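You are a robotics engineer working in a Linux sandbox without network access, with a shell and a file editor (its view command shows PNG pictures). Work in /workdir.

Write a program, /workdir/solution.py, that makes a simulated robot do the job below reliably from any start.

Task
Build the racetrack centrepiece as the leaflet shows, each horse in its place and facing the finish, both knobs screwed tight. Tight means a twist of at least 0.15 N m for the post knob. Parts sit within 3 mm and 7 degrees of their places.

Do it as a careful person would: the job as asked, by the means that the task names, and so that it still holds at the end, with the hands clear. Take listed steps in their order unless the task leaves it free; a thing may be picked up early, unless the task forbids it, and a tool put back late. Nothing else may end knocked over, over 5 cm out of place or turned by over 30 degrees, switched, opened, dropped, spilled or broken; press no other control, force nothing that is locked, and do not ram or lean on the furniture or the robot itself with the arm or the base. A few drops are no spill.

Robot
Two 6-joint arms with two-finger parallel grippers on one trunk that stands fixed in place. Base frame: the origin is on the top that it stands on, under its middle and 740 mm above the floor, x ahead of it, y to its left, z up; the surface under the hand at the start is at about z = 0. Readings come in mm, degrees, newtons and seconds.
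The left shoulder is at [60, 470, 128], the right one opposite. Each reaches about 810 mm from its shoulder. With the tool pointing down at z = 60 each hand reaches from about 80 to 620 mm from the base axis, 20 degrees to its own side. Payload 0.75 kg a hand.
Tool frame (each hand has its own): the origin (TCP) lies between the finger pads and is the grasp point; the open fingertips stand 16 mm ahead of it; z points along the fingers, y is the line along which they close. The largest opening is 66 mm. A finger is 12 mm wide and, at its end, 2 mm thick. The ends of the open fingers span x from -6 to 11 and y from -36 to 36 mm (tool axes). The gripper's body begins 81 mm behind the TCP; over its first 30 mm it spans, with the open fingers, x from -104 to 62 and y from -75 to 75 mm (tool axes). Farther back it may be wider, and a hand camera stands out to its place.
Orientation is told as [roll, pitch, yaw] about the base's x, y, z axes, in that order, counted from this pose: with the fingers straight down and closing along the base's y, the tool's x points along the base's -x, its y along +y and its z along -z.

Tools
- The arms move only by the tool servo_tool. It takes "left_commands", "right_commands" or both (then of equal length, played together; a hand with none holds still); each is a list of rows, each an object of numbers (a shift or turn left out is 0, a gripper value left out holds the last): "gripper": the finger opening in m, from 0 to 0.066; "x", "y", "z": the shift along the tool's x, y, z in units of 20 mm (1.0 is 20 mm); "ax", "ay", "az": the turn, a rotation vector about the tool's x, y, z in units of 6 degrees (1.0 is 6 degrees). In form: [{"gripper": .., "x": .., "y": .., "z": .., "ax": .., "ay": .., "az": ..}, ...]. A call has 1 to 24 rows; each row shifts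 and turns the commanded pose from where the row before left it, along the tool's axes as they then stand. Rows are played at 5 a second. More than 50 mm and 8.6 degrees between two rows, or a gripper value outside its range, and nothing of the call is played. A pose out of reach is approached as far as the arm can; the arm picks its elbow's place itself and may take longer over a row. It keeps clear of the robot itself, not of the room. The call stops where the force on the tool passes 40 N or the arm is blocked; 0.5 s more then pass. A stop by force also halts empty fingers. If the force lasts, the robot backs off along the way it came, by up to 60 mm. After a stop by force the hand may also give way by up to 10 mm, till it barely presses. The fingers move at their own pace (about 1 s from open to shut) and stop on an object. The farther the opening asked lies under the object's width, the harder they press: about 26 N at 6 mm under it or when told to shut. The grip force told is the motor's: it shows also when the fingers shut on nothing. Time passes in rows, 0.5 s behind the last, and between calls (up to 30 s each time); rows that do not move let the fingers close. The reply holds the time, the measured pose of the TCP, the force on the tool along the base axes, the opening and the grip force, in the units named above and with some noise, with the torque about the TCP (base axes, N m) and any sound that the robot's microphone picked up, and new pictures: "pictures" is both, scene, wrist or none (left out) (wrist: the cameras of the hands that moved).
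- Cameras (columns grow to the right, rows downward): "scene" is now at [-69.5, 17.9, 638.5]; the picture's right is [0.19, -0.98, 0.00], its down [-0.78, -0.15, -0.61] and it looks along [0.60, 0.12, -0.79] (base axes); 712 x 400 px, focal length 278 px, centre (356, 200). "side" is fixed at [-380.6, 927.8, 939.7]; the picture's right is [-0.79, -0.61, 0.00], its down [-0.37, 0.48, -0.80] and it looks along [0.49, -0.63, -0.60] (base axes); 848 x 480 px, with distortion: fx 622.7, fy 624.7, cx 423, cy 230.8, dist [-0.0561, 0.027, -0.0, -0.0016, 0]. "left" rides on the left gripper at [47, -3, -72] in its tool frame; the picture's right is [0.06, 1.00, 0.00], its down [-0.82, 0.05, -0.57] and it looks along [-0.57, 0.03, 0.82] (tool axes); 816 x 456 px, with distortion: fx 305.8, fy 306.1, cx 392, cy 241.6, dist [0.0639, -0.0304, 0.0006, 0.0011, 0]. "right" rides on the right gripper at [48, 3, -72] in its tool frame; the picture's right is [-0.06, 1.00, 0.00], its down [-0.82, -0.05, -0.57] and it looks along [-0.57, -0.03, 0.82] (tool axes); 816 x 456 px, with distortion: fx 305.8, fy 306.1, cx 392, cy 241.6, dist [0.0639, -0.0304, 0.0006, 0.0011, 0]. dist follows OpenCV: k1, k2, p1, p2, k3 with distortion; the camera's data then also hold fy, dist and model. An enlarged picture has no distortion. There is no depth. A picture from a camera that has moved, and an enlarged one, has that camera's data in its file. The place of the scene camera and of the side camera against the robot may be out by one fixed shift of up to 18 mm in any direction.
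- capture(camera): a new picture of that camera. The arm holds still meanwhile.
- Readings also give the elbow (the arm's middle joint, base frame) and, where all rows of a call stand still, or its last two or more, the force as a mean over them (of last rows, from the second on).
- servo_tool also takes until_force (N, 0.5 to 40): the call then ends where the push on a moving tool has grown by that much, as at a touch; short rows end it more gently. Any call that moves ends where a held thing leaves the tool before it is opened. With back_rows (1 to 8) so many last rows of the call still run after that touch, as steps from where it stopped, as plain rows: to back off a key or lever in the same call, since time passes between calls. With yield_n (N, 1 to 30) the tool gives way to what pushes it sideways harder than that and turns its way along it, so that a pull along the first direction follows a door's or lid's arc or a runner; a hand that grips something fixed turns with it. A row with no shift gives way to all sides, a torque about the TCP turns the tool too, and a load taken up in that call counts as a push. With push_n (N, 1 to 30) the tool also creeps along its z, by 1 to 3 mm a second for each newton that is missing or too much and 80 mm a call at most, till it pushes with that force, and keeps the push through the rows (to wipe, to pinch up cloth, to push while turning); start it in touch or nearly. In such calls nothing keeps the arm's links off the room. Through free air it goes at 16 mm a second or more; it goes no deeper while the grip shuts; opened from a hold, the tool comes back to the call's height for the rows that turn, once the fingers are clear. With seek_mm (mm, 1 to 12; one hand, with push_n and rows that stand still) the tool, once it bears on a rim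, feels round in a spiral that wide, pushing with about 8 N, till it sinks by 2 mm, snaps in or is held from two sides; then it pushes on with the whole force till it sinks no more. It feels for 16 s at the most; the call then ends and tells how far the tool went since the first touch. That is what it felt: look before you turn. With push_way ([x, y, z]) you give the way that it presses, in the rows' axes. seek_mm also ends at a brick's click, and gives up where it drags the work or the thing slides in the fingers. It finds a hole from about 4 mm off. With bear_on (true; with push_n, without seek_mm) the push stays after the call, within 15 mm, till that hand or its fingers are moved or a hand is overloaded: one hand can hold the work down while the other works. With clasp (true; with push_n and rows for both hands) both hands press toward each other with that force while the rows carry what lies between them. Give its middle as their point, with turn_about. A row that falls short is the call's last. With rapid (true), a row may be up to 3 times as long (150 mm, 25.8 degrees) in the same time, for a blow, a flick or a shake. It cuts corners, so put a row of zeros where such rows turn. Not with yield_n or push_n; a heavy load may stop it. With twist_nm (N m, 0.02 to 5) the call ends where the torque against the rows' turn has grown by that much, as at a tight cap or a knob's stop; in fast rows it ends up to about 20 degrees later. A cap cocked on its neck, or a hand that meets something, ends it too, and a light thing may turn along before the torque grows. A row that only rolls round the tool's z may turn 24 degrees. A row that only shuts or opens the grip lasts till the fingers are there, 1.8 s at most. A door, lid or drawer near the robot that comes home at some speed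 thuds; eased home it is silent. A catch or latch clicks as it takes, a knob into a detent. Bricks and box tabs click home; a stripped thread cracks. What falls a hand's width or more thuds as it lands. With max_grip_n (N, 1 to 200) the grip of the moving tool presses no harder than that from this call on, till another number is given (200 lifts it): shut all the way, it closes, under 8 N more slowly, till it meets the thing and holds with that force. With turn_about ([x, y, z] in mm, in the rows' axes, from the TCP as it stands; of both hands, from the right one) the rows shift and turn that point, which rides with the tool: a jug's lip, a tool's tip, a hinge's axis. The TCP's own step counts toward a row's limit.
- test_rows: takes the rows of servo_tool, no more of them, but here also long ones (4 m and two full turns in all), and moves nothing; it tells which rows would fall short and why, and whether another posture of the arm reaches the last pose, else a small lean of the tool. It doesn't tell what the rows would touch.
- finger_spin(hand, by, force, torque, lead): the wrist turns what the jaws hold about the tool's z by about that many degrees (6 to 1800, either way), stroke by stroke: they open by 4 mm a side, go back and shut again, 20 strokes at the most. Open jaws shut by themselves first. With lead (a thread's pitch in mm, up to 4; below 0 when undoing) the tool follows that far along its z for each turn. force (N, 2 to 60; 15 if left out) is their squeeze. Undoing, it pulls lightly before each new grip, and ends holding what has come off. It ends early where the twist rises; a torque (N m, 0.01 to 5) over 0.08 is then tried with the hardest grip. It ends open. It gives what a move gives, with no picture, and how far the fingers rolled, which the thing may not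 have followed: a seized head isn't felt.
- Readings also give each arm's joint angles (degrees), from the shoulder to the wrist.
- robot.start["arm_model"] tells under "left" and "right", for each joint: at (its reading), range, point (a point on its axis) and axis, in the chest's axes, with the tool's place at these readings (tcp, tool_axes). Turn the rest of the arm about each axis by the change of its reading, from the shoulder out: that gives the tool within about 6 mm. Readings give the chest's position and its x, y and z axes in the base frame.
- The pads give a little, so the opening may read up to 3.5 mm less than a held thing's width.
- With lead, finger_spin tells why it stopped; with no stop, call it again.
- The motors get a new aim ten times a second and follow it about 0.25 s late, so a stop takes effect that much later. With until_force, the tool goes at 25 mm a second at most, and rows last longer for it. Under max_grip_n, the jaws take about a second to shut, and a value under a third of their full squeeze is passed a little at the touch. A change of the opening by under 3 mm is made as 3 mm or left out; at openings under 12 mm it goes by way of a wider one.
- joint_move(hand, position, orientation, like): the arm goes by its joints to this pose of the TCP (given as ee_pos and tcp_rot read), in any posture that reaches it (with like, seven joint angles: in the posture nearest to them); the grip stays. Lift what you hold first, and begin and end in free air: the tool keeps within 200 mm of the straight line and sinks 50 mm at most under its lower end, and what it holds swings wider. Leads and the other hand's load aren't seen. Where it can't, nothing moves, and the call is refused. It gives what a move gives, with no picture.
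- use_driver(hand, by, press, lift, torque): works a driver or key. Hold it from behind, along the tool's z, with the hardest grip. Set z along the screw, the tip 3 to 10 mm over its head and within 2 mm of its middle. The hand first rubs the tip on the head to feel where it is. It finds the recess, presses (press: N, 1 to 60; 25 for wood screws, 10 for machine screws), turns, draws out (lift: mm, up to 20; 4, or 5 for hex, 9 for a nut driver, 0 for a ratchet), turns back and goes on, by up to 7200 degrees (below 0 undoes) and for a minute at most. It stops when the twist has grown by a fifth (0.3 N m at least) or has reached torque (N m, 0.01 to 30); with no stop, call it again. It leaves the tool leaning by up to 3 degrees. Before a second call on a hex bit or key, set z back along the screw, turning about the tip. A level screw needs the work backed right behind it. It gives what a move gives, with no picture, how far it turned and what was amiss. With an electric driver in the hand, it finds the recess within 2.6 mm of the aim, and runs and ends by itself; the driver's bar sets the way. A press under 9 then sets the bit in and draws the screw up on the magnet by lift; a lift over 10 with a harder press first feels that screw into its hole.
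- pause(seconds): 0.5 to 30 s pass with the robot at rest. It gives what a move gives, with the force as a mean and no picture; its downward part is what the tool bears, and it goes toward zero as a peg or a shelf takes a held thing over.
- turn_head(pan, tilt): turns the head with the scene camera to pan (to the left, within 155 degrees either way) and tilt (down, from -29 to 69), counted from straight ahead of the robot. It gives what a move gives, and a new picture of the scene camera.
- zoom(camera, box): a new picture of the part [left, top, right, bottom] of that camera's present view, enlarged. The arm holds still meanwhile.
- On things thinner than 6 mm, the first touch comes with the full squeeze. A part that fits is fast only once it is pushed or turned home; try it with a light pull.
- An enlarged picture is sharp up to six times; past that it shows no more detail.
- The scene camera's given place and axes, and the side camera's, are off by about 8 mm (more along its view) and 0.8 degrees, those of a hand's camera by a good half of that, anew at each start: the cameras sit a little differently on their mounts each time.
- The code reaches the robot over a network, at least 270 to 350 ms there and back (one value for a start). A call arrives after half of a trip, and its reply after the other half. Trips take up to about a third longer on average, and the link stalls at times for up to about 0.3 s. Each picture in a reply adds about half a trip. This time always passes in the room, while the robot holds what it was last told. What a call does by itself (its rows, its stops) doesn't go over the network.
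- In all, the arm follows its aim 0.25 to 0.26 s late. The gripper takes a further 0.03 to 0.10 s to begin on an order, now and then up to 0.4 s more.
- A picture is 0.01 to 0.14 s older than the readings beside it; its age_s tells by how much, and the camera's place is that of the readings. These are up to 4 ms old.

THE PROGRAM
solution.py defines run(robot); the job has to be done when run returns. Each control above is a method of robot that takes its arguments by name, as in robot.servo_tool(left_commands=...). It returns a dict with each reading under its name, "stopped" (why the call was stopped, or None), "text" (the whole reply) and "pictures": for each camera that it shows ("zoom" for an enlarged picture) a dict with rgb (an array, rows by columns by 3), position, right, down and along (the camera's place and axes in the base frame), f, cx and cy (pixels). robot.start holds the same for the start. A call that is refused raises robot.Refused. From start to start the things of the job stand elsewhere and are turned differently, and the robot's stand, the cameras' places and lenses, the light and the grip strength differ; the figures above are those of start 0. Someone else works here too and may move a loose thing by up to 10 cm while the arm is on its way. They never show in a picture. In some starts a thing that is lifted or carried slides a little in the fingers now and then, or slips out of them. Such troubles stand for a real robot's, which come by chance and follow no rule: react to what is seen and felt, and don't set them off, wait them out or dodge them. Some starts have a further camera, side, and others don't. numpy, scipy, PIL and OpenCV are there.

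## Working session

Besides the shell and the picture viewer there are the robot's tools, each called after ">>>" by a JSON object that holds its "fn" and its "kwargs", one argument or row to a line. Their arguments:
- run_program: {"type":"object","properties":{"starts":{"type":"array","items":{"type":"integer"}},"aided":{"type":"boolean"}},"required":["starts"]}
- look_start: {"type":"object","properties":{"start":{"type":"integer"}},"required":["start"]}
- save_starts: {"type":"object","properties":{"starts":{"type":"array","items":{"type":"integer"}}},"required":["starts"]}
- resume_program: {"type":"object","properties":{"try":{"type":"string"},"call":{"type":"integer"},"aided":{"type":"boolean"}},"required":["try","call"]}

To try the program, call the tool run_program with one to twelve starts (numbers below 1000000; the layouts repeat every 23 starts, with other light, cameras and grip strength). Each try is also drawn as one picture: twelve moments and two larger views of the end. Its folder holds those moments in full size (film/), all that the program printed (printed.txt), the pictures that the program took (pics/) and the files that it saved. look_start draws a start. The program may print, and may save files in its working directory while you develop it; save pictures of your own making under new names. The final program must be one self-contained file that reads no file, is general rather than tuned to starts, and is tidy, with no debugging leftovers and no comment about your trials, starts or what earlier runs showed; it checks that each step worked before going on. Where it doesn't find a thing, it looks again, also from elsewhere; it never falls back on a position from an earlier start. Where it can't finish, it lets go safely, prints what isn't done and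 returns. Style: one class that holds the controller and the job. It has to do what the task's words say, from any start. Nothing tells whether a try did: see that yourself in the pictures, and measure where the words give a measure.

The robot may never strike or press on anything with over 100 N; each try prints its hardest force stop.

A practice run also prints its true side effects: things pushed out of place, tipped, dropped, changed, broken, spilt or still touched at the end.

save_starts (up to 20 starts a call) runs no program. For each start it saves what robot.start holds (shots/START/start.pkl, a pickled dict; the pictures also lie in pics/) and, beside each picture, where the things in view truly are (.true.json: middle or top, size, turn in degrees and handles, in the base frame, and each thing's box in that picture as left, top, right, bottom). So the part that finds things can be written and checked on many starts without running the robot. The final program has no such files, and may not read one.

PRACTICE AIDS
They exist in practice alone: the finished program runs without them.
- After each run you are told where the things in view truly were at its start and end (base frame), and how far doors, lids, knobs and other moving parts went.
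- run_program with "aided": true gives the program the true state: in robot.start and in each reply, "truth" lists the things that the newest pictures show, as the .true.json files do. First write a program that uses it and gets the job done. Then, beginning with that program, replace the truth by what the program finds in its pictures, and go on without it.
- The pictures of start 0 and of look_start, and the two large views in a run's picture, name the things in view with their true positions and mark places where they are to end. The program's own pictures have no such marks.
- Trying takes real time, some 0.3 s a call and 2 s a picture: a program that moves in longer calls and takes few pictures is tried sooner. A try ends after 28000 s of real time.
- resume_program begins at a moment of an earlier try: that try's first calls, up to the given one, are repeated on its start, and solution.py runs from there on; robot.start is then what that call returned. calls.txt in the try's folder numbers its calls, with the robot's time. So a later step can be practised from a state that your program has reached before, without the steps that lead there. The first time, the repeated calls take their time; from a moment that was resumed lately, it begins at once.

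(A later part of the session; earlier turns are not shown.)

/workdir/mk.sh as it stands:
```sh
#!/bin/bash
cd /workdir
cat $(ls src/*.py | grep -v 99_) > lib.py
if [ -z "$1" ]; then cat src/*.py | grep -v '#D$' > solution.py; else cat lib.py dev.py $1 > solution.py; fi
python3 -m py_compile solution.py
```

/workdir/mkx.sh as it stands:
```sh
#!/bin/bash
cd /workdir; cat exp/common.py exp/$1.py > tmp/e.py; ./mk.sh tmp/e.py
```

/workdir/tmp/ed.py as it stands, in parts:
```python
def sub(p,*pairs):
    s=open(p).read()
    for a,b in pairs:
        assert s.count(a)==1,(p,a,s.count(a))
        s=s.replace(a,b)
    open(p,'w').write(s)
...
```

```bash
cd /workdir && cat src/40_find.py
```

```text
    # ------------------------------------------------------------ finding the parts

    def panorama(self):
        """The scene camera's whole view, put together from nine enlargements."""
        whole = self.scene_view(self.call("capture", camera="scene"), "scene")
        height, width = whole.rgb.shape[:2]
        view = Record(rgb=cv2.resize(whole.rgb, None, fx=3, fy=3), pose=whole.pose, dist=whole.dist, mask=1.0,
                      focal=whole.focal * 3, centre=whole.centre * 3 + 1)
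        columns, rows = (np.round(np.linspace(0, size, 4)).astype(int).tolist() for size in (width, height))
        for top, bottom in zip(rows, rows[1:]):
            for left, right in zip(columns, columns[1:]):
                tile = self.scene_view(self.call("zoom", camera="scene", box=[left, top, right, bottom]), "zoom")
                gain = whole.rgb[top:bottom, left:right].mean((0, 1)) / tile.rgb.mean((0, 1))
                scale = view.focal / tile.focal
                cv2.warpAffine((tile.rgb * gain).clip(0, 255).astype(np.uint8),
                               np.c_[np.diag(scale), view.centre - scale * tile.centre],
                               view.rgb.shape[1::-1], view.rgb, cv2.INTER_LINEAR, cv2.BORDER_TRANSPARENT)
        return view

    def floor_at(self, points):
        """The height of the table, the board or a tray under points."""
        height = np.zeros(np.shape(points)[:-1])
        for shape, pose in self.floors()[1:]:
            local = carry(inv(pose), points)[..., :2]
            over = np.all((local > shape.corners.min(0)[:2]) & (local < shape.corners.max(0)[:2]), -1)
            height = np.where(over, pose[2, 3], height)
        return height

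    def grounds(self):
        """The corners of the evenly coloured faces that parts may lie on."""
        slabs = [carry(pose, shape.corners) for shape, pose in self.floors()[1:]]
        return slabs + [slab[1::2] for slab in slabs] + [carry(self.board, strip) for strip in GRASS.solids]

    def screens(self, view, without=()):
        """All that may hide something in a view, as (shape, pose, margin)."""
        shapes = [(shape, pose, 1.0) for shape, pose in self.lying_about(without)]
        shapes += [(*fixture, 0.0) for fixture in self.fixtures()] + [(*floor, -2.0) for floor in self.floors()[1:]]
        for hand in HANDS:
            palm, tips, *links = self.arm_shapes(hand)
            own = norm(carry(palm[1], self.arm[hand].mount[:3, 3]) - view.pose[:3, 3]) < 20
            shapes += [(*tips, 1.0)] if own else [(*tips, 2.0), (*palm, 4.0)] + [(*link, 0.0) for link in links]
        return shapes

    @staticmethod
    def fit_resting(kind, pose, looks, slack, **options):
        """Fits a part that rests on something level."""
        yaw = 0 if kind.round and abs(pose[2, 2]) > 0.99 else np.degrees(slack / kind.shape.radius) * 1.3
        return fit_shape(kind.shape, pose, looks, (slack, slack, kind is not TRAY, 0, 0, yaw), **options)

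    def seeds(self, kind, view, found, near, within):
        """Points on the bench where a paint map is densest."""
        grid = carry(self.bench, np.stack(np.meshgrid(np.arange(*WORK_X, 3.0), np.arange(*WORK_Y, 3.0), 0), -1)[:, :, 0])
        grid[..., 2] = self.floor_at(grid) + 14
        pixels = project(view, grid)
        seen = in_picture(view, pixels) & (unit(grid - view.pose[:3, 3]) @ view.pose[:3, 2] > 0.5)
        if near is not None:
            seen &= norm(grid[..., :2] - near[:2], axis=-1) < within
        density = cv2.GaussianBlur(sample(found, pixels) * seen, (0, 0), kind.shape.radius / 9)
        window = np.ones((int(kind.shape.radius / 4) * 2 + 1,) * 2, np.uint8)
        peaks = (density >= cv2.dilate(density, window)) & (density > 0.11)
        return grid[peaks][np.argsort(-density[peaks] / grid[peaks][:, 2])[:10]]

    def unexplained(self, kind, view, screens):
        """Where a view shows a kind's paint on nothing that is known."""
        known = [(shape, pose) for shape, pose, margin in screens if margin >= 0] + [(SURROUNDINGS, self.bench)]
        if kind.paint not in ("black", "white"):
            known = [(shape, pose) for shape, pose in known if shape.coats[0] not in ("black", "glossy", "table")]
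        if kind is TRAY:
            return cv2.morphologyEx(paint_map(view, kind.paint, known + [(BOARD, self.board)]), cv2.MORPH_CLOSE, np.ones((25, 25)))
        found = paint_map(view, kind.paint, known, self.grounds())
        if kind.paint == "leaves":  # A bush on its head shows only a rim of them.
            return np.minimum(2.5 * cv2.GaussianBlur(found, (0, 0), 4 * view.focal[0] / view.pose[2, 3]), 1)
        return found

    def search(self, kind, view, near=None, within=50.0, without=(), guesses=()):
        """Fits of a resting part at guessed poses and on a view's unexplained patches of its paint, best first."""
        looks = [(view, self.screens(view, without))]
        found = self.unexplained(kind, *looks[0])
        around = turn(2, np.arange(0, 360, 45)) @ (0 if near is None else kind.shape.radius / 2, 0, 0)
        groups = [[(pose, -0.1)] for pose in guesses] + [
            placings(kind, view, found, seed, floor) for seed in self.seeds(kind, view, found, near, within)
            for floor in np.unique(self.floor_at(seed + around))]
        fits = []
        for group in filter(None, groups):
            trials = [(self.fit_resting(kind, pose, looks, 3.0, passes=2, count=110), handicap) for pose, handicap in group]
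            first, handicap = max(trials, key=lambda trial: trial[0].score - trial[1])
            away = unit((first.pose[:3, 3] - view.pose[:3, 3]) * (1, 1, 0)) * min(kind.shape.radius / 8, 9)
            best = max((self.fit_resting(kind, shift(*(away * way)) @ first.pose, looks, 2.0) for way in (0, -1, 1)),
                       key=lambda fit: fit.score)
            best.centre = carry(best.pose, kind.centre)
            best.cover = sample(found, project(view, carry(best.pose, kind.core))).mean()
            best.worth = best.score - handicap - 0.5 * max(0.8 - best.share, 0) - max(0.5 - best.cover, 0) * (handicap >= 0)
            fits.append(best)
        return sorted(fits, key=lambda fit: -fit.worth)

    def search_tumbled(self, kind, views, near, without, guesses):
        """The best fit to several views of a part that lies near a point in any attitude."""
        looks = [(view, self.screens(view, without)) for view in views]
        maps = [(view, self.unexplained(kind, view, screens)) for view, screens in looks]
        resting_fits = [fit for view in views for fit in self.search(kind, view, near, without=without)[:1]]

        def loosely(pose, slack, **options):
            doubt = np.repeat([slack, np.degrees(slack / min(kind.shape.radius, 30))], 3)
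            return fit_shape(kind.shape, pose, looks, doubt, least_grain=1.0, **options)

        def judged(pose, handicap):
            fits = [fit_shape(kind.shape, pose, [look], (2.2, 2.2, 2.2, 0, 0, 0)) for look in looks]
            corners = carry(pose, kind.shape.corners)
            cover = np.mean([sample(found, project(view, carry(pose, kind.core))) for view, found in maps])
            score = sum(fit.score * fit.share for fit in fits) / max(sum(fit.share for fit in fits), 0.8)
            worth = score - handicap - max(0.4 - cover, 0) + min(corners[:, 2].min() + 3, 0) / 30
            return Record(pose=pose, worth=worth, info=np.array([fit.score for fit in fits] + [cover, handicap]))  #D
            return Record(pose=pose, worth=worth)

        trials = [loosely(pose, 2.5, passes=2, count=70) for pose in tumblings(kind, maps, near)]
        steady = [self.fit_resting(kind, pose, looks, 2.5, least_grain=1.0) for pose in [fit.pose for fit in resting_fits] + guesses]
        free = [loosely(fit.pose, 2.5) for fit in steady + sorted(trials, key=lambda fit: -fit.score)[:8]]
        return max([judged(fit.pose, 0) for fit in resting_fits + steady] + [judged(fit.pose, 0.06) for fit in free],
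                   key=lambda fit: fit.worth)

    def slots(self, name):
        """Where parts of this kind may sit in the trays."""
        trays = [pose for tray in self.trays for pose in tray @ TRAY.symmetry if pose[:3, 0] @ self.bench[:3, 0] > 0.5]
        return [tray @ shift(x, y) for tray in trays for x, y in SLOTS.get(name, ())]

    def seats(self, name):
        """The leaflet's places for parts of this kind that are still free."""
        return [self.pose_of(self.place_of(step)) for step in STEPS if step[0] == name and not self.part_at(step)]

    def note_parts(self, view):
        """Gives the parts whose places are unknown the best fits in a view, paint by paint."""
        for paint in PAINTS:
            lost = [part for part in self.parts if part.pose is None and part.kind.paint == paint]
            fits = [(fit.worth + KINDS[name].shape.radius / 400, name, fit.pose) for name in {part.name for part in lost}
                    for fit in self.search(KINDS[name], view, guesses=self.slots(name)) if fit.worth > 0.48]
            for _, name, pose in sorted(fits, key=lambda fit: -fit[0]):
                core = carry(pose, KINDS[name].core)
                part = next((part for part in lost if part.name == name and part.pose is None), None)
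                if part and all(np.isfinite(enters(other.kind.shape, other.pose, view.pose[:3, 3], core, 1.5)).mean() < 0.45
                                for other in lost if other.pose is not None):
                    part.pose = pose

    def note_trays(self, view):
        """Finds the two trays; what stands in one that has been moved goes along with it."""
        before, found = self.trays, []
        self.trays = []
        rough = [fit.pose for fit in self.search(TRAY, view, without=self.parts)[:3]]
        guesses = [pose @ motion((x, y, 0, 0, 0, yaw)) for pose in rough for x, y, yaw in product((-9, 0, 9), (-9, 0, 9), (-4, 0, 4))]
        for fit in self.search(TRAY, view, without=self.parts, guesses=before or guesses):
            if fit.score > 0.4 and len(found) < 2 and all(norm((fit.pose - tray)[:2, 3]) > 180 for tray in found):
                found.append(fit.pose)
        self.trays = found if len(found) >= len(before) else before
        for old in before:
            new = min((pose for tray in self.trays for pose in tray @ TRAY.symmetry), key=lambda pose: norm(amount(inv(old) @ pose)))
            print("  tray", amount(inv(old) @ new))  #D
            for part in self.parts:
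                if part.pose is not None and np.abs((inv(old) @ part.pose)[:2, 3]).max() < 100 and 12 < norm(amount(inv(old) @ new)) < 150:
                    part.pose = new @ inv(old) @ part.pose

    def survey(self):
        """Finds the leaflet, the trays and the parts."""
        view = self.first_view = self.panorama()
        self.bench = self.board.copy()
        self.leaflet = self.bench @ shift(-150, 190, -BOARD_HEIGHT)
        screens = [screen for screen in self.screens(view) if screen[0] is not LEAFLET]
        starts = [self.leaflet @ motion((x, y, 0, 0, 0, yaw)) for x in (-36, -12, 12, 36) for y in (-14, 10) for yaw in (-2, 2)]
        self.leaflet = max((fit_shape(LEAFLET, pose, [(view, screens)], (8, 8, 0, 0, 0, 2), passes=4) for pose in starts),
                           key=lambda fit: fit.score).pose
        self.note_trays(view)
        self.note_parts(view)

    def lookalikes(self, part):
        """The loose parts of other kinds that this one may be mistaken for."""
        return [other for other in self.parts if other.step is None and other.name != part.name
                and other.kind.round and other.kind.paint == part.kind.paint]

    def leads(self, part, view, least, likely=0.65):
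        """The best poses for a lost part in a view, each with whether it is a likely one."""
        fits = self.search(part.kind, view, without=self.lookalikes(part), guesses=self.slots(part.name) + self.seats(part.name))
        print("  leads", *["%.2f/%.2f %s" % (fit.worth, fit.cover, fit.centre.round()) for fit in fits if fit.cover > 0.35][:3])  #D
        return [(fit.pose, fit.worth > likely) for fit in fits if fit.worth > least and fit.cover > 0.35][:3]

    def examine(self, part, lead, likely):
        """Looks from up to three sides at a pose that a lost part may have; tells whether it was found there."""
        rivals, views, spot = self.lookalikes(part), [], carry(lead, part.kind.centre)
        guesses = [pose for pose in self.slots(part.name) + self.seats(part.name) + [lead]
                   if norm(carry(pose, part.kind.centre) - spot) < 40]
        fits = []
        while len(views) < (3 if fits else 1 + likely) and (view := self.close_view(spot, 150 + part.kind.shape.radius, views)):
            views.append(view)
            if not fits:
                fits = [fit for fit in self.search(part.kind, view, spot, without=rivals, guesses=guesses) if fit.cover > 0.25]
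                spot = fits[0].centre if fits else spot
                print(f"  [{self.ncall}] lead", spot, *["%.2f %.2f" % (fit.worth, fit.cover) for fit in fits[:1]])  #D
        if not fits:
            return False
        fit = self.search_tumbled(part.kind, views, spot, rivals, guesses)
        print("  examined %.2f" % fit.worth, fit.info, amount(fit.pose))  #D
        if fit.worth < 0.55 - 0.1 * likely + 0.1 * (len(views) == 1) or any(
                self.search_tumbled(KINDS[name], views, spot, rivals, []).worth > fit.worth for name in {rival.name for rival in rivals}):
            return False
        looks = [(view, self.screens(view)) for view in views]
        part.pose, part.examined = right_way_up(fit.pose, looks) if part.name == "banner" else fit.pose, True
        for rival in rivals:
            if rival.pose is not None and norm(carry(rival.pose, rival.kind.centre) - spot) < 20:
                rival.pose = None
        return True

    def shown(self, view, points, farthest=np.inf):
        """Which points a view shows."""
        rays = points - view.pose[:3, 3]
        return (in_picture(view, project(view, points), 25) & (unit(rays) @ view.pose[:3, 2] > 0.6)
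                & (norm(rays, axis=1) < farthest) & in_sight(view.pose[:3, 3], points, self.screens(view)))

    def clues(self, part):
        """Poses that a lost part may have, each with whether it is a likely one.

        First come what has newly turned up in the head's view and where the part was last, then all the rest of
        that view, and then a hand's camera goes over the whole bench."""
        view = self.panorama()
        self.note_trays(view)
        print(f"[{self.ncall}] LOCATE", part.name, "t", self.reading["t"])  #D
        cells = carry(self.bench, np.stack(np.meshgrid(np.arange(*WORK_X, 50) + 25, np.arange(*WORK_Y, 50) + 25, 5), -1).reshape(-1, 3))
        cells = cells[np.all([depth_in(shape, carry(inv(pose), cells)).min(1) > 10
                              for shape, pose in self.fixtures() + [(SURROUNDINGS, self.bench)]], 0)]
        cells = cells[np.argsort(self.shown(view, cells), kind="stable")]
        clues = self.leads(part, view, 0.2)
        if part.last is not None:
            clues = self.leads(part, changed_since(view, self.first_view), 0.1, 0.1) + [(part.last, True)] + clues
        yield from clues
        while len(cells):
            view, cells = self.close_view(cells[0], 260), cells[1:]
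            if view is not None:
                cells = cells[~self.shown(view, cells, 420)]
                yield from self.leads(part, view, 0.3)

    def locate(self, part):
        """Looks for a part whose place is unknown."""
        for hand in HANDS:
            self.park(hand)
        self.follow_board()
        tried = []
        for lead, likely in self.clues(part):
            spot = carry(lead, part.kind.centre)
            if sum(norm(spot - other) < 30 for other in tried) <= likely:
                tried.append(spot)
                if self.examine(part, lead, likely):
                    return
        raise Trouble(f"a {part.name} was not found")
```

```bash
cd /workdir && cat dev.py exp/common.py; cat tmp/dl.sh; cat tmp/ed.py; ls runs | tail -20; df -h /workdir | tail -1
```

```text
import pickle, time, os, sys, traceback
np.set_printoptions(precision=2, suppress=True, linewidth=200)
class Dev(Builder):
    def __init__(self, robot):
        self.log = []; self.t0 = time.time(); self.ncall = 0
        super().__init__(robot)
    def call(self, control, **kw):
        t = time.time()
        self.ncall += 1
        r = super().call(control, **kw)
        d = {k: v for k, v in r.items() if k != 'pictures'}
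        d['pictures'] = {k: {a: b for a, b in v.items() if a != 'rgb'} for k, v in r.get('pictures', {}).items()}
        d['real'] = time.time() - t
        self.log.append((control, kw, d))
        for l in r['text'].split('\n'):
            if 'out of reach' in l or 'leant' in l or 'sound' in l.lower(): print('NOTE', self.ncall, l[:200])
        if r.get('stopped'): print('STOP', self.ncall, control, r['stopped'])
        return r
    def wrist_view(self, hand, reply=None):
        v = super().wrist_view(hand, reply); self.keep(hand, v); return v
    def zoom(self, cam, *a, **k):
        v = super().zoom(cam, *a, **k); self.keep('z' + cam, v); return v
    def keep(self, name, v):
        if self.bench is None and name != 'pano': return
        os.makedirs('v', exist_ok=True)
        st = {k: x for k, x in self.state().items() if k not in ('overview', 'sightings', 'first_view')}
        st['reading'] = {k: x for k, x in self.reading.items() if k != 'pictures'}
        st['parts'] = [Record(**{**vars(p), 'kind': None}) for p in self.parts]
        st['arm'] = {h: Record(**{**vars(a), 'picture': None, 'held': a.held and Record(**{**vars(a.held), 'part': [p is a.held.part for p in self.parts].index(True)})}) for h, a in self.arm.items()}
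        pickle.dump((Record(**{**vars(v), 'rgb': cv2.imencode('.jpg', v.rgb[:, :, ::-1], [1, 97])[1]}), st), open(f'v/{self.ncall:04d}_{name}.pkl', 'wb'))
    def put(self, hand, place, twist):
        part = self.arm[hand].held.part
        try: return super().put(hand, place, twist)
        finally:
            T = [t for t in self.reading.get('truth') or [] if kname(t) == part.name]
            if T:
                t = min(T, key=lambda t: norm(np.array(t['centre']) - self.pose_of(place)[:3, 3]))
                print('  truth', t['centre'], t['yaw'], t['tilt'], 'want', carry(self.pose_of(place), part.kind.shape.middle).round(1))
    def panorama(self):
        v = super().panorama(); self.keep('pano', v); return v
    def progress(self):
        n = len(STEPS) - len(self.unfinished())
        if n > getattr(self, 'done', 0) and not self.holder(): self.done = n; self.checkpoint(f's{n}')
    def state(self):
        return {k: v for k, v in self.__dict__.items() if k not in ('robot', 'log', 'reading', 't0')}
    def checkpoint(self, name):
        pickle.dump({**self.state(), 'reading': {k: x for k, x in self.reading.items() if k != 'pictures'}}, open(f'state_{name}.pkl', 'wb')); print('CHECKPOINT', name, 'call', self.ncall, 't', self.reading['t'])
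    def restore(self, path):
        self.__dict__.update(pickle.load(open(path, 'rb')))
        for p in self.parts: p.kind = KINDS[p.name]
    def save(self):
        pickle.dump(self.log, open('log.pkl', 'wb')); print('real %.0f' % (time.time() - self.t0), 'cpu %.0f' % time.process_time())
def run(robot):
    global OUT
    OUT = sys.stdout; sys.stdout = open('log.txt', 'w', buffering=1)
    if 'RESUME' in globals():
        b = Dev.__new__(Dev); b.robot = robot; b.log = []; b.t0 = time.time(); b.restore(RESUME); b.reading.update(robot.start)
    else: b = Dev(robot)
    try: main(b)
    except Exception: traceback.print_exc(file=sys.stdout); print('CRASH', traceback.format_exc()[-300:], file=OUT)
    b.save(); sys.stdout = OUT
NAMES={'track fence':'fence','finish post':'post','finish banner':'banner','rose bush':'bush','podium':'podium','gold trophy':'trophy','post knob':'knob'}
def kname(t): return NAMES.get(t['name'],t['name'].replace('race',''))
def tpose(t):
    k=KINDS[kname(t)]
    return frame(turn(2,t['yaw'])@turn(1,t['tilt']),t['centre'])@shift(*-k.shape.middle)
def setup(b):
    for h in HANDS: b.wake(h)
    b.find_board()
    for h in HANDS: b.calibrate(h)
    r=b.solve_calibration(); print(len(b.sightings), 'board',amount(b.board)); print(r.x[4:].reshape(2,-1)); print('rms',np.std(r.fun[len(r.x):]))
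    b.bench=b.board.copy(); b.leaflet=b.board@shift(-160,175,-18)
    b.checkpoint('cal')
def dump(b,name,view,**kw):
    pickle.dump(dict(view=view,**kw),open(f'v_{name}.pkl','wb'))
def wzoom(b,h,v,pts):
    px=project(v,pts); size=np.array(v.rgb.shape[1::-1]); half=np.clip((np.ptp(px,axis=0)/size).max(),1/6,1)*size/2
    mid=np.clip((px.min(0)+px.max(0))/2,half,size-half)
    r=b.call('zoom',camera=h,box=[int(e) for e in np.r_[mid-half,mid+half]]); p=r['pictures']['zoom']
    return make_view(p,v.pose)
def truth(b,name,near=None):
    L=[t for t in b.reading['truth'] if name in t['name']]
    return None if not L else L[0] if near is None else min(L,key=lambda t:norm(np.array(t['centre'][:2])-near[:2]))
def tstr(t): return None if t is None else (t['centre'],t['yaw'],t['tilt'])
# brief event log
grep -E "DROP|TROUBLE|LOCATE|examined|LAY|SITS|NOTE|STOP|REFUSED|SKIP|PICK|MOVE" $1/log.txt | python3 -c "
import sys,re
out=[]
for l in sys.stdin:
    l=re.sub(r'\s+',' ',l.strip()); l=re.sub(r' t [\d.]+$','',l); l=re.sub(r'(\d\d|[1-9])\.\d*',r'\1',l).replace('[ ','[').replace(' ]',']').replace('0.','.')
    l=l.replace('slant ','s').replace('width ','w').replace('skew 0 ','').replace('cost ','c').replace('examined','ex').replace('TROUBLE the','!').replace('left','L').replace('right','R')
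    if l.startswith('ex') and float(l.split()[1])<0.42: l='ex '+l.split()[1]
    if 'slipped out' in l or 'LOCATE' in l: continue
    if 'PICK' in l: l=l.split(' at ')[0]
    out.append(('\n' if 'PICK' in l or 'DROP ' in l else ' | ')+l[:130])
print(''.join(out))"

def sub(p,*pairs):
    s=open(p).read()
    for a,b in pairs:
        assert s.count(a)==1,(p,a,s.count(a))
        s=s.replace(a,b)
    open(p,'w').write(s)
def between(p,a,b,new):
    s=open(p).read(); i=s.index(a); j=s.index(b,i) if b else len(s)
    open(p,'w').write(s[:i]+new+s[j:])
026_start52
026_start56
027_start48
027_start50
027_start53
027_start54
027_start55
027_start57
029_start117
029_start119
029_start120
029_start126
029_start142
029_start50
030_start53
030_start54
030_start55
030_start57
030_start69
030_start72
/dev/vda        252G   17G   65G  21% /
```

```bash
cd /workdir && cat > tmp/e1.py <<'EOF'
from ed import *
sub('src/40_find.py',("if fit.score > 0.4 and len(found) < 2","if fit.score > 0.48 and len(found) < 2"))
EOF
python3 tmp/e1.py && ./mkx.sh e9 && echo ok
```

```text
ok
```

>>> {"fn": "run_program", "kwargs": {
  "starts": [92,93,94,95,96,97,98,99,100,101,102,103],
  "aided": true
}}

```text
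start 92: the program ran to its end; ended at 1648 s after 1078 calls; force stops 0; side effects: none; picture: runs/031_start92/film.png
truly, at the start (base frame, mm): track fence middle [202.0, 368.0, 30.0], turned -93.0 degrees; track fence middle [252.0, 365.0, 30.0], turned -93.0 degrees; track fence middle [302.0, 362.0, 30.0], turned -93.0 degrees; track fence middle [352.0, 359.0, 30.0], turned -93.0 degrees; red racehorse middle [397.0, -226.0, 38.0], turned -96.0 degrees; blue racehorse middle [298.0, -215.0, 38.0], turned -96.0 degrees; yellow racehorse middle [447.0, -232.0, 38.0], turned -96.0 degrees; purple racehorse middle [348.0, -221.0, 38.0], turned -96.0 degrees; finish post middle [233.0, 467.0, 73.0], turned -93.0 degrees; finish post middle [313.0, 462.0, 73.0], turned -93.0 degrees; finish banner middle [566.0, -274.0, 13.0], turned 85.0 degrees; rose bush middle [253.0, -305.0, 26.0], turned -115.0 degrees; rose bush middle [200.0, -360.0, 26.0], turned -3.0 degrees; podium middle [151.0, -272.0, 16.0], turned -160.0 degrees; gold trophy middle [654.0, 333.0, 21.0], turned 103.0 degrees; post knob middle [506.0, 542.0, 12.0], turned 87.0 degrees
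truly, at the end (base frame, mm): track fence middle [266.0, 43.0, 32.0], turned -93.0 degrees; track fence middle [443.0, 169.0, 32.0], turned -93.0 degrees; track fence middle [273.0, 178.0, 32.0], turned 87.0 degrees; track fence middle [436.0, 34.0, 32.0], turned -93.0 degrees; red racehorse middle [332.0, 2.0, 40.0], turned -93.0 degrees; blue racehorse middle [407.0, 93.0, 40.0], turned -93.0 degrees; yellow racehorse middle [304.0, 123.0, 40.0], turned -93.0 degrees; purple racehorse middle [377.0, 190.0, 40.0], turned -93.0 degrees; finish post middle [430.0, -69.0, 75.0], turned 83.0 degrees; finish post middle [261.0, -60.0, 75.0], turned 173.0 degrees; finish banner middle [346.0, -65.0, 118.0], turned -3.0 degrees; rose bush middle [483.0, 158.0, 35.0], turned -57.0 degrees; rose bush middle [474.0, -1.0, 35.0], turned 9.0 degrees; podium middle [479.0, 79.0, 25.0], turned -104.0 degrees; gold trophy middle [479.0, 79.0, 55.0], turned 114.0 degrees; post knob middle [261.0, -60.0, 146.0], turned -156.0 degrees
left [] t 1646.0

start 93: the program ran to its end; ended at 1803 s after 1110 calls; force stops 0; side effects: none; picture: runs/031_start93/film.png
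truly, at the start (base frame, mm): track fence middle [234.0, 364.0, 30.0], turned -91.0 degrees; track fence middle [284.0, 362.0, 30.0], turned -91.0 degrees; track fence middle [334.0, 361.0, 30.0], turned -91.0 degrees; track fence middle [384.0, 360.0, 30.0], turned -91.0 degrees; red racehorse middle [422.0, -205.0, 38.0], turned -93.0 degrees; blue racehorse middle [322.0, -199.0, 38.0], turned -93.0 degrees; yellow racehorse middle [472.0, -207.0, 38.0], turned -93.0 degrees; purple racehorse middle [372.0, -202.0, 38.0], turned -93.0 degrees; finish post middle [261.0, 463.0, 73.0], turned -91.0 degrees; finish post middle [341.0, 461.0, 73.0], turned -91.0 degrees; finish banner middle [615.0, -303.0, 13.0], turned -80.0 degrees; rose bush middle [595.0, -368.0, 13.0], turned -128.0 degrees; rose bush middle [115.0, -306.0, 26.0], turned -4.0 degrees; podium middle [223.0, -288.0, 16.0], turned -155.0 degrees; gold trophy middle [503.0, 529.0, 21.0], turned -90.0 degrees; post knob middle [333.0, 552.0, 12.0], turned 21.0 degrees
truly, at the end (base frame, mm): track fence middle [264.0, 61.0, 32.0], turned -93.0 degrees; track fence middle [440.0, 188.0, 32.0], turned -93.0 degrees; track fence middle [271.0, 196.0, 32.0], turned 87.0 degrees; track fence middle [434.0, 53.0, 32.0], turned -93.0 degrees; red racehorse middle [330.0, 20.0, 40.0], turned -93.0 degrees; blue racehorse middle [405.0, 111.0, 40.0], turned -93.0 degrees; yellow racehorse middle [301.0, 141.0, 40.0], turned -93.0 degrees; purple racehorse middle [374.0, 208.0, 40.0], turned -92.0 degrees; finish post middle [430.0, -50.0, 75.0], turned 174.0 degrees; finish post middle [259.0, -42.0, 75.0], turned 173.0 degrees; finish banner middle [345.0, -47.0, 118.0], turned 177.0 degrees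; rose bush middle [473.0, 18.0, 35.0], turned 146.0 degrees; rose bush middle [480.0, 178.0, 35.0], turned 12.0 degrees; podium middle [477.0, 98.0, 25.0], turned -50.0 degrees; gold trophy middle [478.0, 98.0, 55.0], turned -123.0 degrees; post knob middle [259.0, -42.0, 146.0], turned 16.0 degrees
left [] t 1800.2

start 94: the program ran to its end; ended at 1408 s after 953 calls; force stops 0; side effects: none; picture: runs/031_start94/film.png
truly, at the start (base frame, mm): track fence middle [232.0, 269.0, 30.0], turned -92.0 degrees; track fence middle [282.0, 268.0, 30.0], turned -92.0 degrees; track fence middle [332.0, 267.0, 30.0], turned -92.0 degrees; track fence middle [382.0, 265.0, 30.0], turned -92.0 degrees; red racehorse middle [384.0, -281.0, 38.0], turned -96.0 degrees; blue racehorse middle [285.0, -271.0, 38.0], turned -96.0 degrees; yellow racehorse middle [434.0, -286.0, 38.0], turned -96.0 degrees; purple racehorse middle [335.0, -276.0, 38.0], turned -96.0 degrees; finish post middle [260.0, 369.0, 73.0], turned -92.0 degrees; finish post middle [340.0, 366.0, 73.0], turned -92.0 degrees; finish banner middle [573.0, -340.0, 13.0], turned 62.0 degrees; rose bush middle [122.0, -220.0, 26.0], turned 47.0 degrees; rose bush middle [414.0, -502.0, 26.0], turned 170.0 degrees; podium middle [46.0, -282.0, 16.0], turned -98.0 degrees; gold trophy middle [358.0, 455.0, 21.0], turned 6.0 degrees; post knob middle [467.0, 342.0, 12.0], turned 91.0 degrees
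truly, at the end (base frame, mm): track fence middle [405.0, -36.0, 32.0], turned 94.0 degrees; track fence middle [236.0, -47.0, 32.0], turned -86.0 degrees; track fence middle [396.0, 99.0, 32.0], turned -86.0 degrees; track fence middle [227.0, 87.0, 32.0], turned -86.0 degrees; red racehorse middle [306.0, -80.0, 40.0], turned -86.0 degrees; blue racehorse middle [369.0, 19.0, 40.0], turned -86.0 degrees; yellow racehorse middle [263.0, 37.0, 40.0], turned -86.0 degrees; purple racehorse middle [328.0, 111.0, 40.0], turned -86.0 degrees; finish post middle [412.0, -138.0, 75.0], turned 90.0 degrees; finish post middle [243.0, -150.0, 75.0], turned 90.0 degrees; finish banner middle [328.0, -144.0, 118.0], turned 4.0 degrees; rose bush middle [437.0, 94.0, 35.0], turned 51.0 degrees; rose bush middle [448.0, -66.0, 35.0], turned -129.0 degrees; podium middle [443.0, 14.0, 25.0], turned -14.0 degrees; gold trophy middle [444.0, 13.0, 55.0], turned 9.0 degrees; post knob middle [412.0, -138.0, 146.0], turned 12.0 degrees
left [] t 1405.7

start 95: the program ran to its end; ended at 1882 s after 1149 calls; force stops 0; side effects: none; picture: runs/031_start95/film.png
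truly, at the start (base frame, mm): track fence middle [259.0, 501.0, 30.0], turned -87.0 degrees; track fence middle [309.0, 504.0, 30.0], turned -87.0 degrees; track fence middle [359.0, 507.0, 30.0], turned -87.0 degrees; track fence middle [409.0, 510.0, 30.0], turned -87.0 degrees; red racehorse middle [381.0, -65.0, 38.0], turned -85.0 degrees; blue racehorse middle [281.0, -73.0, 38.0], turned -85.0 degrees; yellow racehorse middle [431.0, -61.0, 38.0], turned -85.0 degrees; purple racehorse middle [331.0, -69.0, 38.0], turned -85.0 degrees; finish post middle [279.0, 602.0, 73.0], turned -87.0 degrees; finish post middle [358.0, 607.0, 73.0], turned -87.0 degrees; finish banner middle [610.0, -229.0, 13.0], turned -95.0 degrees; rose bush middle [88.0, -26.0, 26.0], turned 114.0 degrees; rose bush middle [130.0, -190.0, 26.0], turned -144.0 degrees; podium middle [67.0, -212.0, 16.0], turned 81.0 degrees; gold trophy middle [564.0, 530.0, 21.0], turned 5.0 degrees; post knob middle [643.0, 446.0, 12.0], turned -154.0 degrees
truly, at the end (base frame, mm): track fence middle [449.0, 166.0, 32.0], turned -93.0 degrees; track fence middle [288.0, 312.0, 32.0], turned 87.0 degrees; track fence middle [457.0, 302.0, 32.0], turned -93.0 degrees; track fence middle [280.0, 177.0, 32.0], turned -94.0 degrees; red racehorse middle [345.0, 135.0, 40.0], turned -94.0 degrees; blue racehorse middle [421.0, 226.0, 40.0], turned -94.0 degrees; yellow racehorse middle [318.0, 257.0, 40.0], turned -93.0 degrees; purple racehorse middle [392.0, 323.0, 40.0], turned -93.0 degrees; finish post middle [443.0, 64.0, 75.0], turned -97.0 degrees; finish post middle [274.0, 74.0, 75.0], turned 173.0 degrees; finish banner middle [358.0, 69.0, 118.0], turned -3.0 degrees; rose bush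 middle [497.0, 291.0, 35.0], turned 116.0 degrees; rose bush middle [488.0, 131.0, 35.0], turned 141.0 degrees; podium middle [493.0, 211.0, 25.0], turned -28.0 degrees; gold trophy middle [492.0, 212.0, 55.0], turned -43.0 degrees; post knob middle [274.0, 74.0, 146.0], turned -142.0 degrees
left [] t 1879.8

start 96: the program ran to its end; ended at 1500 s after 1018 calls; force stops 0; side effects: none; picture: runs/031_start96/film.png
truly, at the start (base frame, mm): track fence middle [230.0, 304.0, 30.0], turned -89.0 degrees; track fence middle [280.0, 305.0, 30.0], turned -89.0 degrees; track fence middle [330.0, 306.0, 30.0], turned -89.0 degrees; track fence middle [380.0, 306.0, 30.0], turned -89.0 degrees; red racehorse middle [352.0, -278.0, 38.0], turned -89.0 degrees; blue racehorse middle [252.0, -280.0, 38.0], turned -89.0 degrees; yellow racehorse middle [402.0, -276.0, 38.0], turned -89.0 degrees; purple racehorse middle [302.0, -279.0, 38.0], turned -89.0 degrees; finish post middle [253.0, 405.0, 73.0], turned -89.0 degrees; finish post middle [333.0, 406.0, 73.0], turned -89.0 degrees; finish banner middle [536.0, -310.0, 13.0], turned 146.0 degrees; rose bush middle [180.0, -353.0, 26.0], turned 95.0 degrees; rose bush middle [542.0, -440.0, 26.0], turned 20.0 degrees; podium middle [312.0, -499.0, 16.0], turned 77.0 degrees; gold trophy middle [550.0, 304.0, 21.0], turned 4.0 degrees; post knob middle [469.0, 279.0, 12.0], turned -57.0 degrees
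truly, at the end (base frame, mm): track fence middle [242.0, -22.0, 32.0], turned -89.0 degrees; track fence middle [409.0, 117.0, 32.0], turned -89.0 degrees; track fence middle [239.0, 113.0, 32.0], turned 91.0 degrees; track fence middle [412.0, -19.0, 32.0], turned -89.0 degrees; red racehorse middle [311.0, -59.0, 40.0], turned -89.0 degrees; blue racehorse middle [379.0, 38.0, 40.0], turned -89.0 degrees; yellow racehorse middle [273.0, 61.0, 40.0], turned -89.0 degrees; purple racehorse middle [342.0, 132.0, 40.0], turned -89.0 degrees; finish post middle [415.0, -121.0, 75.0], turned 88.0 degrees; finish post middle [245.0, -125.0, 75.0], turned -93.0 degrees; finish banner middle [330.0, -124.0, 118.0], turned -179.0 degrees; rose bush middle [454.0, -51.0, 35.0], turned 80.0 degrees; rose bush middle [450.0, 110.0, 35.0], turned 143.0 degrees; podium middle [452.0, 29.0, 25.0], turned -128.0 degrees; gold trophy middle [453.0, 29.0, 55.0], turned -25.0 degrees; post knob middle [244.0, -125.0, 146.0], turned 179.0 degrees
left [] t 1497.3

start 97: the program ran to its end; ended at 2042 s after 1343 calls; force stops 0; side effects: none; picture: runs/031_start97/film.png
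truly, at the start (base frame, mm): track fence middle [202.0, 335.0, 30.0], turned -106.0 degrees; track fence middle [250.0, 321.0, 30.0], turned -106.0 degrees; track fence middle [298.0, 307.0, 30.0], turned -106.0 degrees; track fence middle [346.0, 293.0, 30.0], turned -106.0 degrees; red racehorse middle [313.0, -299.0, 38.0], turned -90.0 degrees; blue racehorse middle [213.0, -299.0, 38.0], turned -90.0 degrees; yellow racehorse middle [363.0, -299.0, 38.0], turned -90.0 degrees; purple racehorse middle [263.0, -299.0, 38.0], turned -90.0 degrees; finish post middle [255.0, 424.0, 73.0], turned -106.0 degrees; finish post middle [331.0, 401.0, 73.0], turned -106.0 degrees; finish banner middle [552.0, -362.0, 13.0], turned -103.0 degrees; rose bush middle [125.0, -138.0, 26.0], turned -33.0 degrees; rose bush middle [405.0, -520.0, 26.0], turned -171.0 degrees; podium middle [358.0, -404.0, 23.0], turned -90.0 degrees; gold trophy middle [459.0, 402.0, 21.0], turned -102.0 degrees; post knob middle [574.0, 405.0, 12.0], turned -146.0 degrees
truly, at the end (base frame, mm): track fence middle [431.0, -23.0, 32.0], turned 94.0 degrees; track fence middle [253.0, 100.0, 32.0], turned -86.0 degrees; track fence middle [422.0, 112.0, 32.0], turned -86.0 degrees; track fence middle [262.0, -35.0, 32.0], turned -86.0 degrees; red racehorse middle [333.0, -68.0, 40.0], turned -86.0 degrees; blue racehorse middle [396.0, 32.0, 40.0], turned -86.0 degrees; yellow racehorse middle [289.0, 49.0, 40.0], turned -86.0 degrees; purple racehorse middle [354.0, 124.0, 40.0], turned -86.0 degrees; finish post middle [439.0, -126.0, 75.0], turned -90.0 degrees; finish post middle [269.0, -138.0, 75.0], turned -90.0 degrees; finish banner middle [355.0, -132.0, 118.0], turned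 -176.0 degrees; rose bush middle [463.0, 107.0, 35.0], turned 34.0 degrees; rose bush middle [474.0, -53.0, 35.0], turned -97.0 degrees; podium middle [469.0, 27.0, 25.0], turned 80.0 degrees; gold trophy middle [468.0, 28.0, 55.0], turned -117.0 degrees; post knob middle [269.0, -138.0, 146.0], turned 137.0 degrees
left [] t 2039.7

start 98: the program ran to its end; ended at 1529 s after 1040 calls; force stops 0; side effects: none; picture: runs/031_start98/film.png
truly, at the start (base frame, mm): track fence middle [172.0, 322.0, 30.0], turned -125.0 degrees; track fence middle [213.0, 294.0, 30.0], turned -125.0 degrees; track fence middle [254.0, 265.0, 30.0], turned -125.0 degrees; track fence middle [295.0, 236.0, 30.0], turned -125.0 degrees; red racehorse middle [315.0, -324.0, 38.0], turned -92.0 degrees; blue racehorse middle [215.0, -320.0, 38.0], turned -92.0 degrees; yellow racehorse middle [365.0, -326.0, 38.0], turned -92.0 degrees; purple racehorse middle [265.0, -322.0, 38.0], turned -92.0 degrees; finish post middle [250.0, 390.0, 73.0], turned -125.0 degrees; finish post middle [315.0, 344.0, 73.0], turned -125.0 degrees; finish banner middle [578.0, -354.0, 13.0], turned 115.0 degrees; rose bush middle [97.0, -266.0, 26.0], turned 48.0 degrees; rose bush middle [437.0, -307.0, 26.0], turned 124.0 degrees; podium middle [467.0, -391.0, 16.0], turned 17.0 degrees; gold trophy middle [451.0, 443.0, 21.0], turned 110.0 degrees; post knob middle [537.0, 362.0, 12.0], turned 128.0 degrees
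truly, at the end (base frame, mm): track fence middle [391.0, -72.0, 32.0], turned 87.0 degrees; track fence middle [398.0, 63.0, 32.0], turned -93.0 degrees; track fence middle [228.0, 72.0, 32.0], turned 87.0 degrees; track fence middle [221.0, -63.0, 32.0], turned -93.0 degrees; red racehorse middle [287.0, -104.0, 40.0], turned -93.0 degrees; blue racehorse middle [362.0, -13.0, 40.0], turned -93.0 degrees; yellow racehorse middle [258.0, 17.0, 40.0], turned -93.0 degrees; purple racehorse middle [331.0, 84.0, 40.0], turned -93.0 degrees; finish post middle [386.0, -174.0, 75.0], turned 83.0 degrees; finish post middle [216.0, -166.0, 75.0], turned -97.0 degrees; finish banner middle [301.0, -170.0, 118.0], turned 178.0 degrees; rose bush middle [429.0, -107.0, 35.0], turned 14.0 degrees; rose bush middle [438.0, 53.0, 35.0], turned -103.0 degrees; podium middle [434.0, -27.0, 25.0], turned 25.0 degrees; gold trophy middle [434.0, -27.0, 55.0], turned 93.0 degrees; post knob middle [386.0, -174.0, 146.0], turned -51.0 degrees
left [] t 1527.2

start 99: the program ran to its end; ended at 1400 s after 995 calls; force stops 0; side effects: none; picture: runs/031_start99/film.png
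truly, at the start (base frame, mm): track fence middle [265.0, 292.0, 30.0], turned -93.0 degrees; track fence middle [315.0, 290.0, 30.0], turned -93.0 degrees; track fence middle [365.0, 288.0, 30.0], turned -93.0 degrees; track fence middle [415.0, 285.0, 30.0], turned -93.0 degrees; red racehorse middle [363.0, -270.0, 38.0], turned -91.0 degrees; blue racehorse middle [264.0, -268.0, 38.0], turned -91.0 degrees; yellow racehorse middle [413.0, -271.0, 38.0], turned -91.0 degrees; purple racehorse middle [313.0, -269.0, 38.0], turned -91.0 degrees; finish post middle [295.0, 391.0, 73.0], turned -93.0 degrees; finish post middle [375.0, 387.0, 73.0], turned -93.0 degrees; finish banner middle [517.0, -337.0, 13.0], turned 111.0 degrees; rose bush middle [35.0, -83.0, 26.0], turned -170.0 degrees; rose bush middle [92.0, -334.0, 26.0], turned 143.0 degrees; podium middle [363.0, -489.0, 16.0], turned 128.0 degrees; gold trophy middle [87.0, 206.0, 21.0], turned -74.0 degrees; post knob middle [548.0, 292.0, 12.0], turned 170.0 degrees
truly, at the end (base frame, mm): track fence middle [397.0, -39.0, 32.0], turned 85.0 degrees; track fence middle [227.0, -24.0, 32.0], turned -95.0 degrees; track fence middle [409.0, 96.0, 32.0], turned -95.0 degrees; track fence middle [239.0, 110.0, 32.0], turned -95.0 degrees; red racehorse middle [292.0, -68.0, 40.0], turned -95.0 degrees; blue racehorse middle [370.0, 21.0, 40.0], turned -95.0 degrees; yellow racehorse middle [267.0, 54.0, 40.0], turned -95.0 degrees; purple racehorse middle [343.0, 118.0, 40.0], turned -95.0 degrees; finish post middle [388.0, -142.0, 75.0], turned 81.0 degrees; finish post middle [219.0, -127.0, 75.0], turned -9.0 degrees; finish banner middle [303.0, -134.0, 118.0], turned 176.0 degrees; rose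 bush middle [448.0, 84.0, 35.0], turned 36.0 degrees; rose bush middle [435.0, -74.0, 35.0], turned -111.0 degrees; podium middle [442.0, 5.0, 25.0], turned -40.0 degrees; gold trophy middle [442.0, 4.0, 55.0], turned -78.0 degrees; post knob middle [389.0, -142.0, 146.0], turned -2.0 degrees
left [] t 1397.6

start 100: the program ran to its end; ended at 1446 s after 987 calls; force stops 0; side effects: none; picture: runs/031_start100/film.png
truly, at the start (base frame, mm): track fence middle [187.0, 357.0, 30.0], turned -95.0 degrees; track fence middle [237.0, 353.0, 30.0], turned -95.0 degrees; track fence middle [286.0, 349.0, 30.0], turned -95.0 degrees; track fence middle [336.0, 345.0, 30.0], turned -95.0 degrees; red racehorse middle [265.0, -225.0, 38.0], turned -86.0 degrees; blue racehorse middle [165.0, -233.0, 38.0], turned -86.0 degrees; yellow racehorse middle [315.0, -221.0, 38.0], turned -86.0 degrees; purple racehorse middle [215.0, -229.0, 38.0], turned -86.0 degrees; finish post middle [220.0, 454.0, 73.0], turned -95.0 degrees; finish post middle [299.0, 448.0, 73.0], turned -95.0 degrees; finish banner middle [511.0, -332.0, 13.0], turned 6.0 degrees; rose bush middle [548.0, -262.0, 26.0], turned 149.0 degrees; rose bush middle [138.0, -330.0, 26.0], turned 32.0 degrees; podium middle [464.0, -223.0, 16.0], turned -118.0 degrees; gold trophy middle [415.0, 321.0, 21.0], turned -156.0 degrees; post knob middle [203.0, 542.0, 12.0], turned -66.0 degrees
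truly, at the end (base frame, mm): track fence middle [331.0, 31.0, 32.0], turned 92.0 degrees; track fence middle [161.0, 24.0, 32.0], turned -88.0 degrees; track fence middle [325.0, 166.0, 32.0], turned -88.0 degrees; track fence middle [155.0, 159.0, 32.0], turned -88.0 degrees; red racehorse middle [230.0, -11.0, 40.0], turned -87.0 degrees; blue racehorse middle [296.0, 87.0, 40.0], turned -88.0 degrees; yellow racehorse middle [190.0, 108.0, 40.0], turned -88.0 degrees; purple racehorse middle [257.0, 181.0, 40.0], turned -87.0 degrees; finish post middle [220.0, 454.0, 73.0], turned -94.0 degrees; finish post middle [299.0, 448.0, 73.0], turned -94.0 degrees; finish banner middle [511.0, -332.0, 13.0], turned 6.0 degrees; rose bush middle [373.0, 0.0, 35.0], turned 121.0 degrees; rose bush middle [365.0, 160.0, 35.0], turned 100.0 degrees; podium middle [636.0, -243.0, 14.0], turned -116.0 degrees; gold trophy middle [415.0, 321.0, 21.0], turned -156.0 degrees; post knob middle [203.0, 542.0, 12.0], turned -66.0 degrees
left ['podium', 'trophy', 'post', 'post', 'banner', 'knob', 'knob'] t 1443.9

start 101: the program ran to its end; ended at 1492 s after 1024 calls; force stops 0; side effects: none; picture: runs/031_start101/film.png
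truly, at the start (base frame, mm): track fence middle [208.0, 382.0, 30.0], turned -114.0 degrees; track fence middle [254.0, 361.0, 30.0], turned -114.0 degrees; track fence middle [299.0, 340.0, 30.0], turned -114.0 degrees; track fence middle [345.0, 320.0, 30.0], turned -114.0 degrees; red racehorse middle [347.0, -258.0, 38.0], turned -90.0 degrees; blue racehorse middle [247.0, -258.0, 38.0], turned -90.0 degrees; yellow racehorse middle [397.0, -257.0, 38.0], turned -90.0 degrees; purple racehorse middle [297.0, -258.0, 38.0], turned -90.0 degrees; finish post middle [272.0, 462.0, 73.0], turned -114.0 degrees; finish post middle [345.0, 429.0, 73.0], turned -114.0 degrees; finish banner middle [558.0, -333.0, 13.0], turned -18.0 degrees; rose bush middle [285.0, -462.0, 26.0], turned -163.0 degrees; rose bush middle [533.0, -442.0, 26.0], turned -128.0 degrees; podium middle [132.0, -352.0, 16.0], turned -33.0 degrees; gold trophy middle [516.0, 458.0, 21.0], turned 19.0 degrees; post knob middle [454.0, 280.0, 12.0], turned 117.0 degrees
truly, at the end (base frame, mm): track fence middle [415.0, 111.0, 32.0], turned -92.0 degrees; track fence middle [240.0, -18.0, 32.0], turned -92.0 degrees; track fence middle [245.0, 118.0, 32.0], turned 88.0 degrees; track fence middle [410.0, -24.0, 32.0], turned -92.0 degrees; red racehorse middle [307.0, -58.0, 40.0], turned -92.0 degrees; blue racehorse middle [380.0, 35.0, 40.0], turned -92.0 degrees; yellow racehorse middle [276.0, 63.0, 40.0], turned -92.0 degrees; purple racehorse middle [349.0, 131.0, 40.0], turned -92.0 degrees; finish post middle [407.0, -127.0, 75.0], turned -95.0 degrees; finish post middle [236.0, -120.0, 75.0], turned 174.0 degrees; finish banner middle [322.0, -123.0, 118.0], turned 178.0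 degrees; rose bush middle [455.0, 101.0, 35.0], turned -44.0 degrees; rose bush middle [450.0, -59.0, 35.0], turned -113.0 degrees; podium middle [452.0, 22.0, 25.0], turned 113.0 degrees; gold trophy middle [452.0, 22.0, 55.0], turned -12.0 degrees; post knob middle [236.0, -120.0, 147.0], turned 88.0 degrees
left [] t 1489.4

start 102: the program ran to its end; ended at 1398 s after 963 calls; force stops 0; side effects: none; picture: runs/031_start102/film.png
truly, at the start (base frame, mm): track fence middle [229.0, 319.0, 30.0], turned -87.0 degrees; track fence middle [279.0, 322.0, 30.0], turned -87.0 degrees; track fence middle [329.0, 325.0, 30.0], turned -87.0 degrees; track fence middle [378.0, 328.0, 30.0], turned -87.0 degrees; red racehorse middle [362.0, -261.0, 38.0], turned -87.0 degrees; blue racehorse middle [262.0, -267.0, 38.0], turned -87.0 degrees; yellow racehorse middle [412.0, -258.0, 38.0], turned -87.0 degrees; purple racehorse middle [312.0, -264.0, 38.0], turned -87.0 degrees; finish post middle [248.0, 420.0, 73.0], turned -87.0 degrees; finish post middle [328.0, 425.0, 73.0], turned -87.0 degrees; finish banner middle [617.0, -368.0, 13.0], turned 128.0 degrees; rose bush middle [339.0, -528.0, 13.0], turned -159.0 degrees; rose bush middle [197.0, -234.0, 26.0], turned 123.0 degrees; podium middle [506.0, -298.0, 16.0], turned -96.0 degrees; gold trophy middle [524.0, 265.0, 21.0], turned 41.0 degrees; post knob middle [108.0, 246.0, 12.0], turned 176.0 degrees
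truly, at the end (base frame, mm): track fence middle [247.0, -8.0, 32.0], turned -86.0 degrees; track fence middle [408.0, 137.0, 32.0], turned -86.0 degrees; track fence middle [238.0, 126.0, 32.0], turned 94.0 degrees; track fence middle [416.0, 2.0, 32.0], turned -87.0 degrees; red racehorse middle [316.0, -42.0, 40.0], turned -87.0 degrees; blue racehorse middle [381.0, 57.0, 40.0], turned -87.0 degrees; yellow racehorse middle [274.0, 76.0, 40.0], turned -87.0 degrees; purple racehorse middle [340.0, 150.0, 40.0], turned -86.0 degrees; finish post middle [423.0, -101.0, 75.0], turned -90.0 degrees; finish post middle [253.0, -111.0, 75.0], turned 179.0 degrees; finish banner middle [338.0, -107.0, 118.0], turned -176.0 degrees; rose bush middle [459.0, -29.0, 35.0], turned -117.0 degrees; rose bush middle [449.0, 131.0, 35.0], turned 115.0 degrees; podium middle [454.0, 51.0, 25.0], turned 127.0 degrees; gold trophy middle [454.0, 51.0, 55.0], turned -14.0 degrees; post knob middle [423.0, -101.0, 146.0], turned 50.0 degrees
left [] t 1396.3

start 103: the program ran to its end; ended at 2215 s after 1374 calls; force stops 5, the hardest at 50 N; side effects: none; picture: runs/031_start103/film.png
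truly, at the start (base frame, mm): track fence middle [364.0, 471.0, 30.0], turned -99.0 degrees; track fence middle [413.0, 463.0, 30.0], turned -99.0 degrees; track fence middle [462.0, 455.0, 30.0], turned -99.0 degrees; track fence middle [512.0, 447.0, 30.0], turned -99.0 degrees; red racehorse middle [364.0, -119.0, 38.0], turned -94.0 degrees; blue racehorse middle [264.0, -112.0, 38.0], turned -94.0 degrees; yellow racehorse middle [413.0, -123.0, 38.0], turned -94.0 degrees; purple racehorse middle [314.0, -116.0, 38.0], turned -94.0 degrees; finish post middle [405.0, 565.0, 73.0], turned -99.0 degrees; finish post middle [484.0, 553.0, 73.0], turned -99.0 degrees; finish banner middle [546.0, -257.0, 13.0], turned -132.0 degrees; rose bush middle [252.0, -302.0, 26.0], turned -41.0 degrees; rose bush middle [337.0, -299.0, 13.0], turned 24.0 degrees; podium middle [568.0, -131.0, 16.0], turned -12.0 degrees; gold trophy middle [491.0, 670.0, 21.0], turned 31.0 degrees; post knob middle [258.0, 394.0, 12.0], turned 51.0 degrees
truly, at the end (base frame, mm): track fence middle [302.0, 348.0, 32.0], turned 83.0 degrees; track fence middle [470.0, 328.0, 32.0], turned -97.0 degrees; track fence middle [454.0, 194.0, 32.0], turned -97.0 degrees; track fence middle [285.0, 214.0, 32.0], turned -97.0 degrees; red racehorse middle [348.0, 168.0, 40.0], turned -97.0 degrees; blue racehorse middle [429.0, 254.0, 40.0], turned -97.0 degrees; yellow racehorse middle [328.0, 292.0, 40.0], turned -97.0 degrees; purple racehorse middle [406.0, 353.0, 40.0], turned -97.0 degrees; finish post middle [398.0, 582.0, 73.0], turned -97.0 degrees; finish post middle [477.0, 573.0, 73.0], turned -97.0 degrees; finish banner middle [546.0, -257.0, 13.0], turned -132.0 degrees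; rose bush middle [508.0, 319.0, 37.0], turned 6.0 degrees; rose bush middle [491.0, 156.0, 35.0], turned 38.0 degrees; podium middle [474.0, 260.0, 36.0], turned 33.0 degrees; gold trophy middle [154.0, 76.0, 12.0], turned -168.0 degrees; post knob middle [253.0, 399.0, 12.0], turned 123.0 degrees
left ['podium', 'trophy', 'post', 'post', 'banner', 'knob', 'knob'] t 2212.6
```

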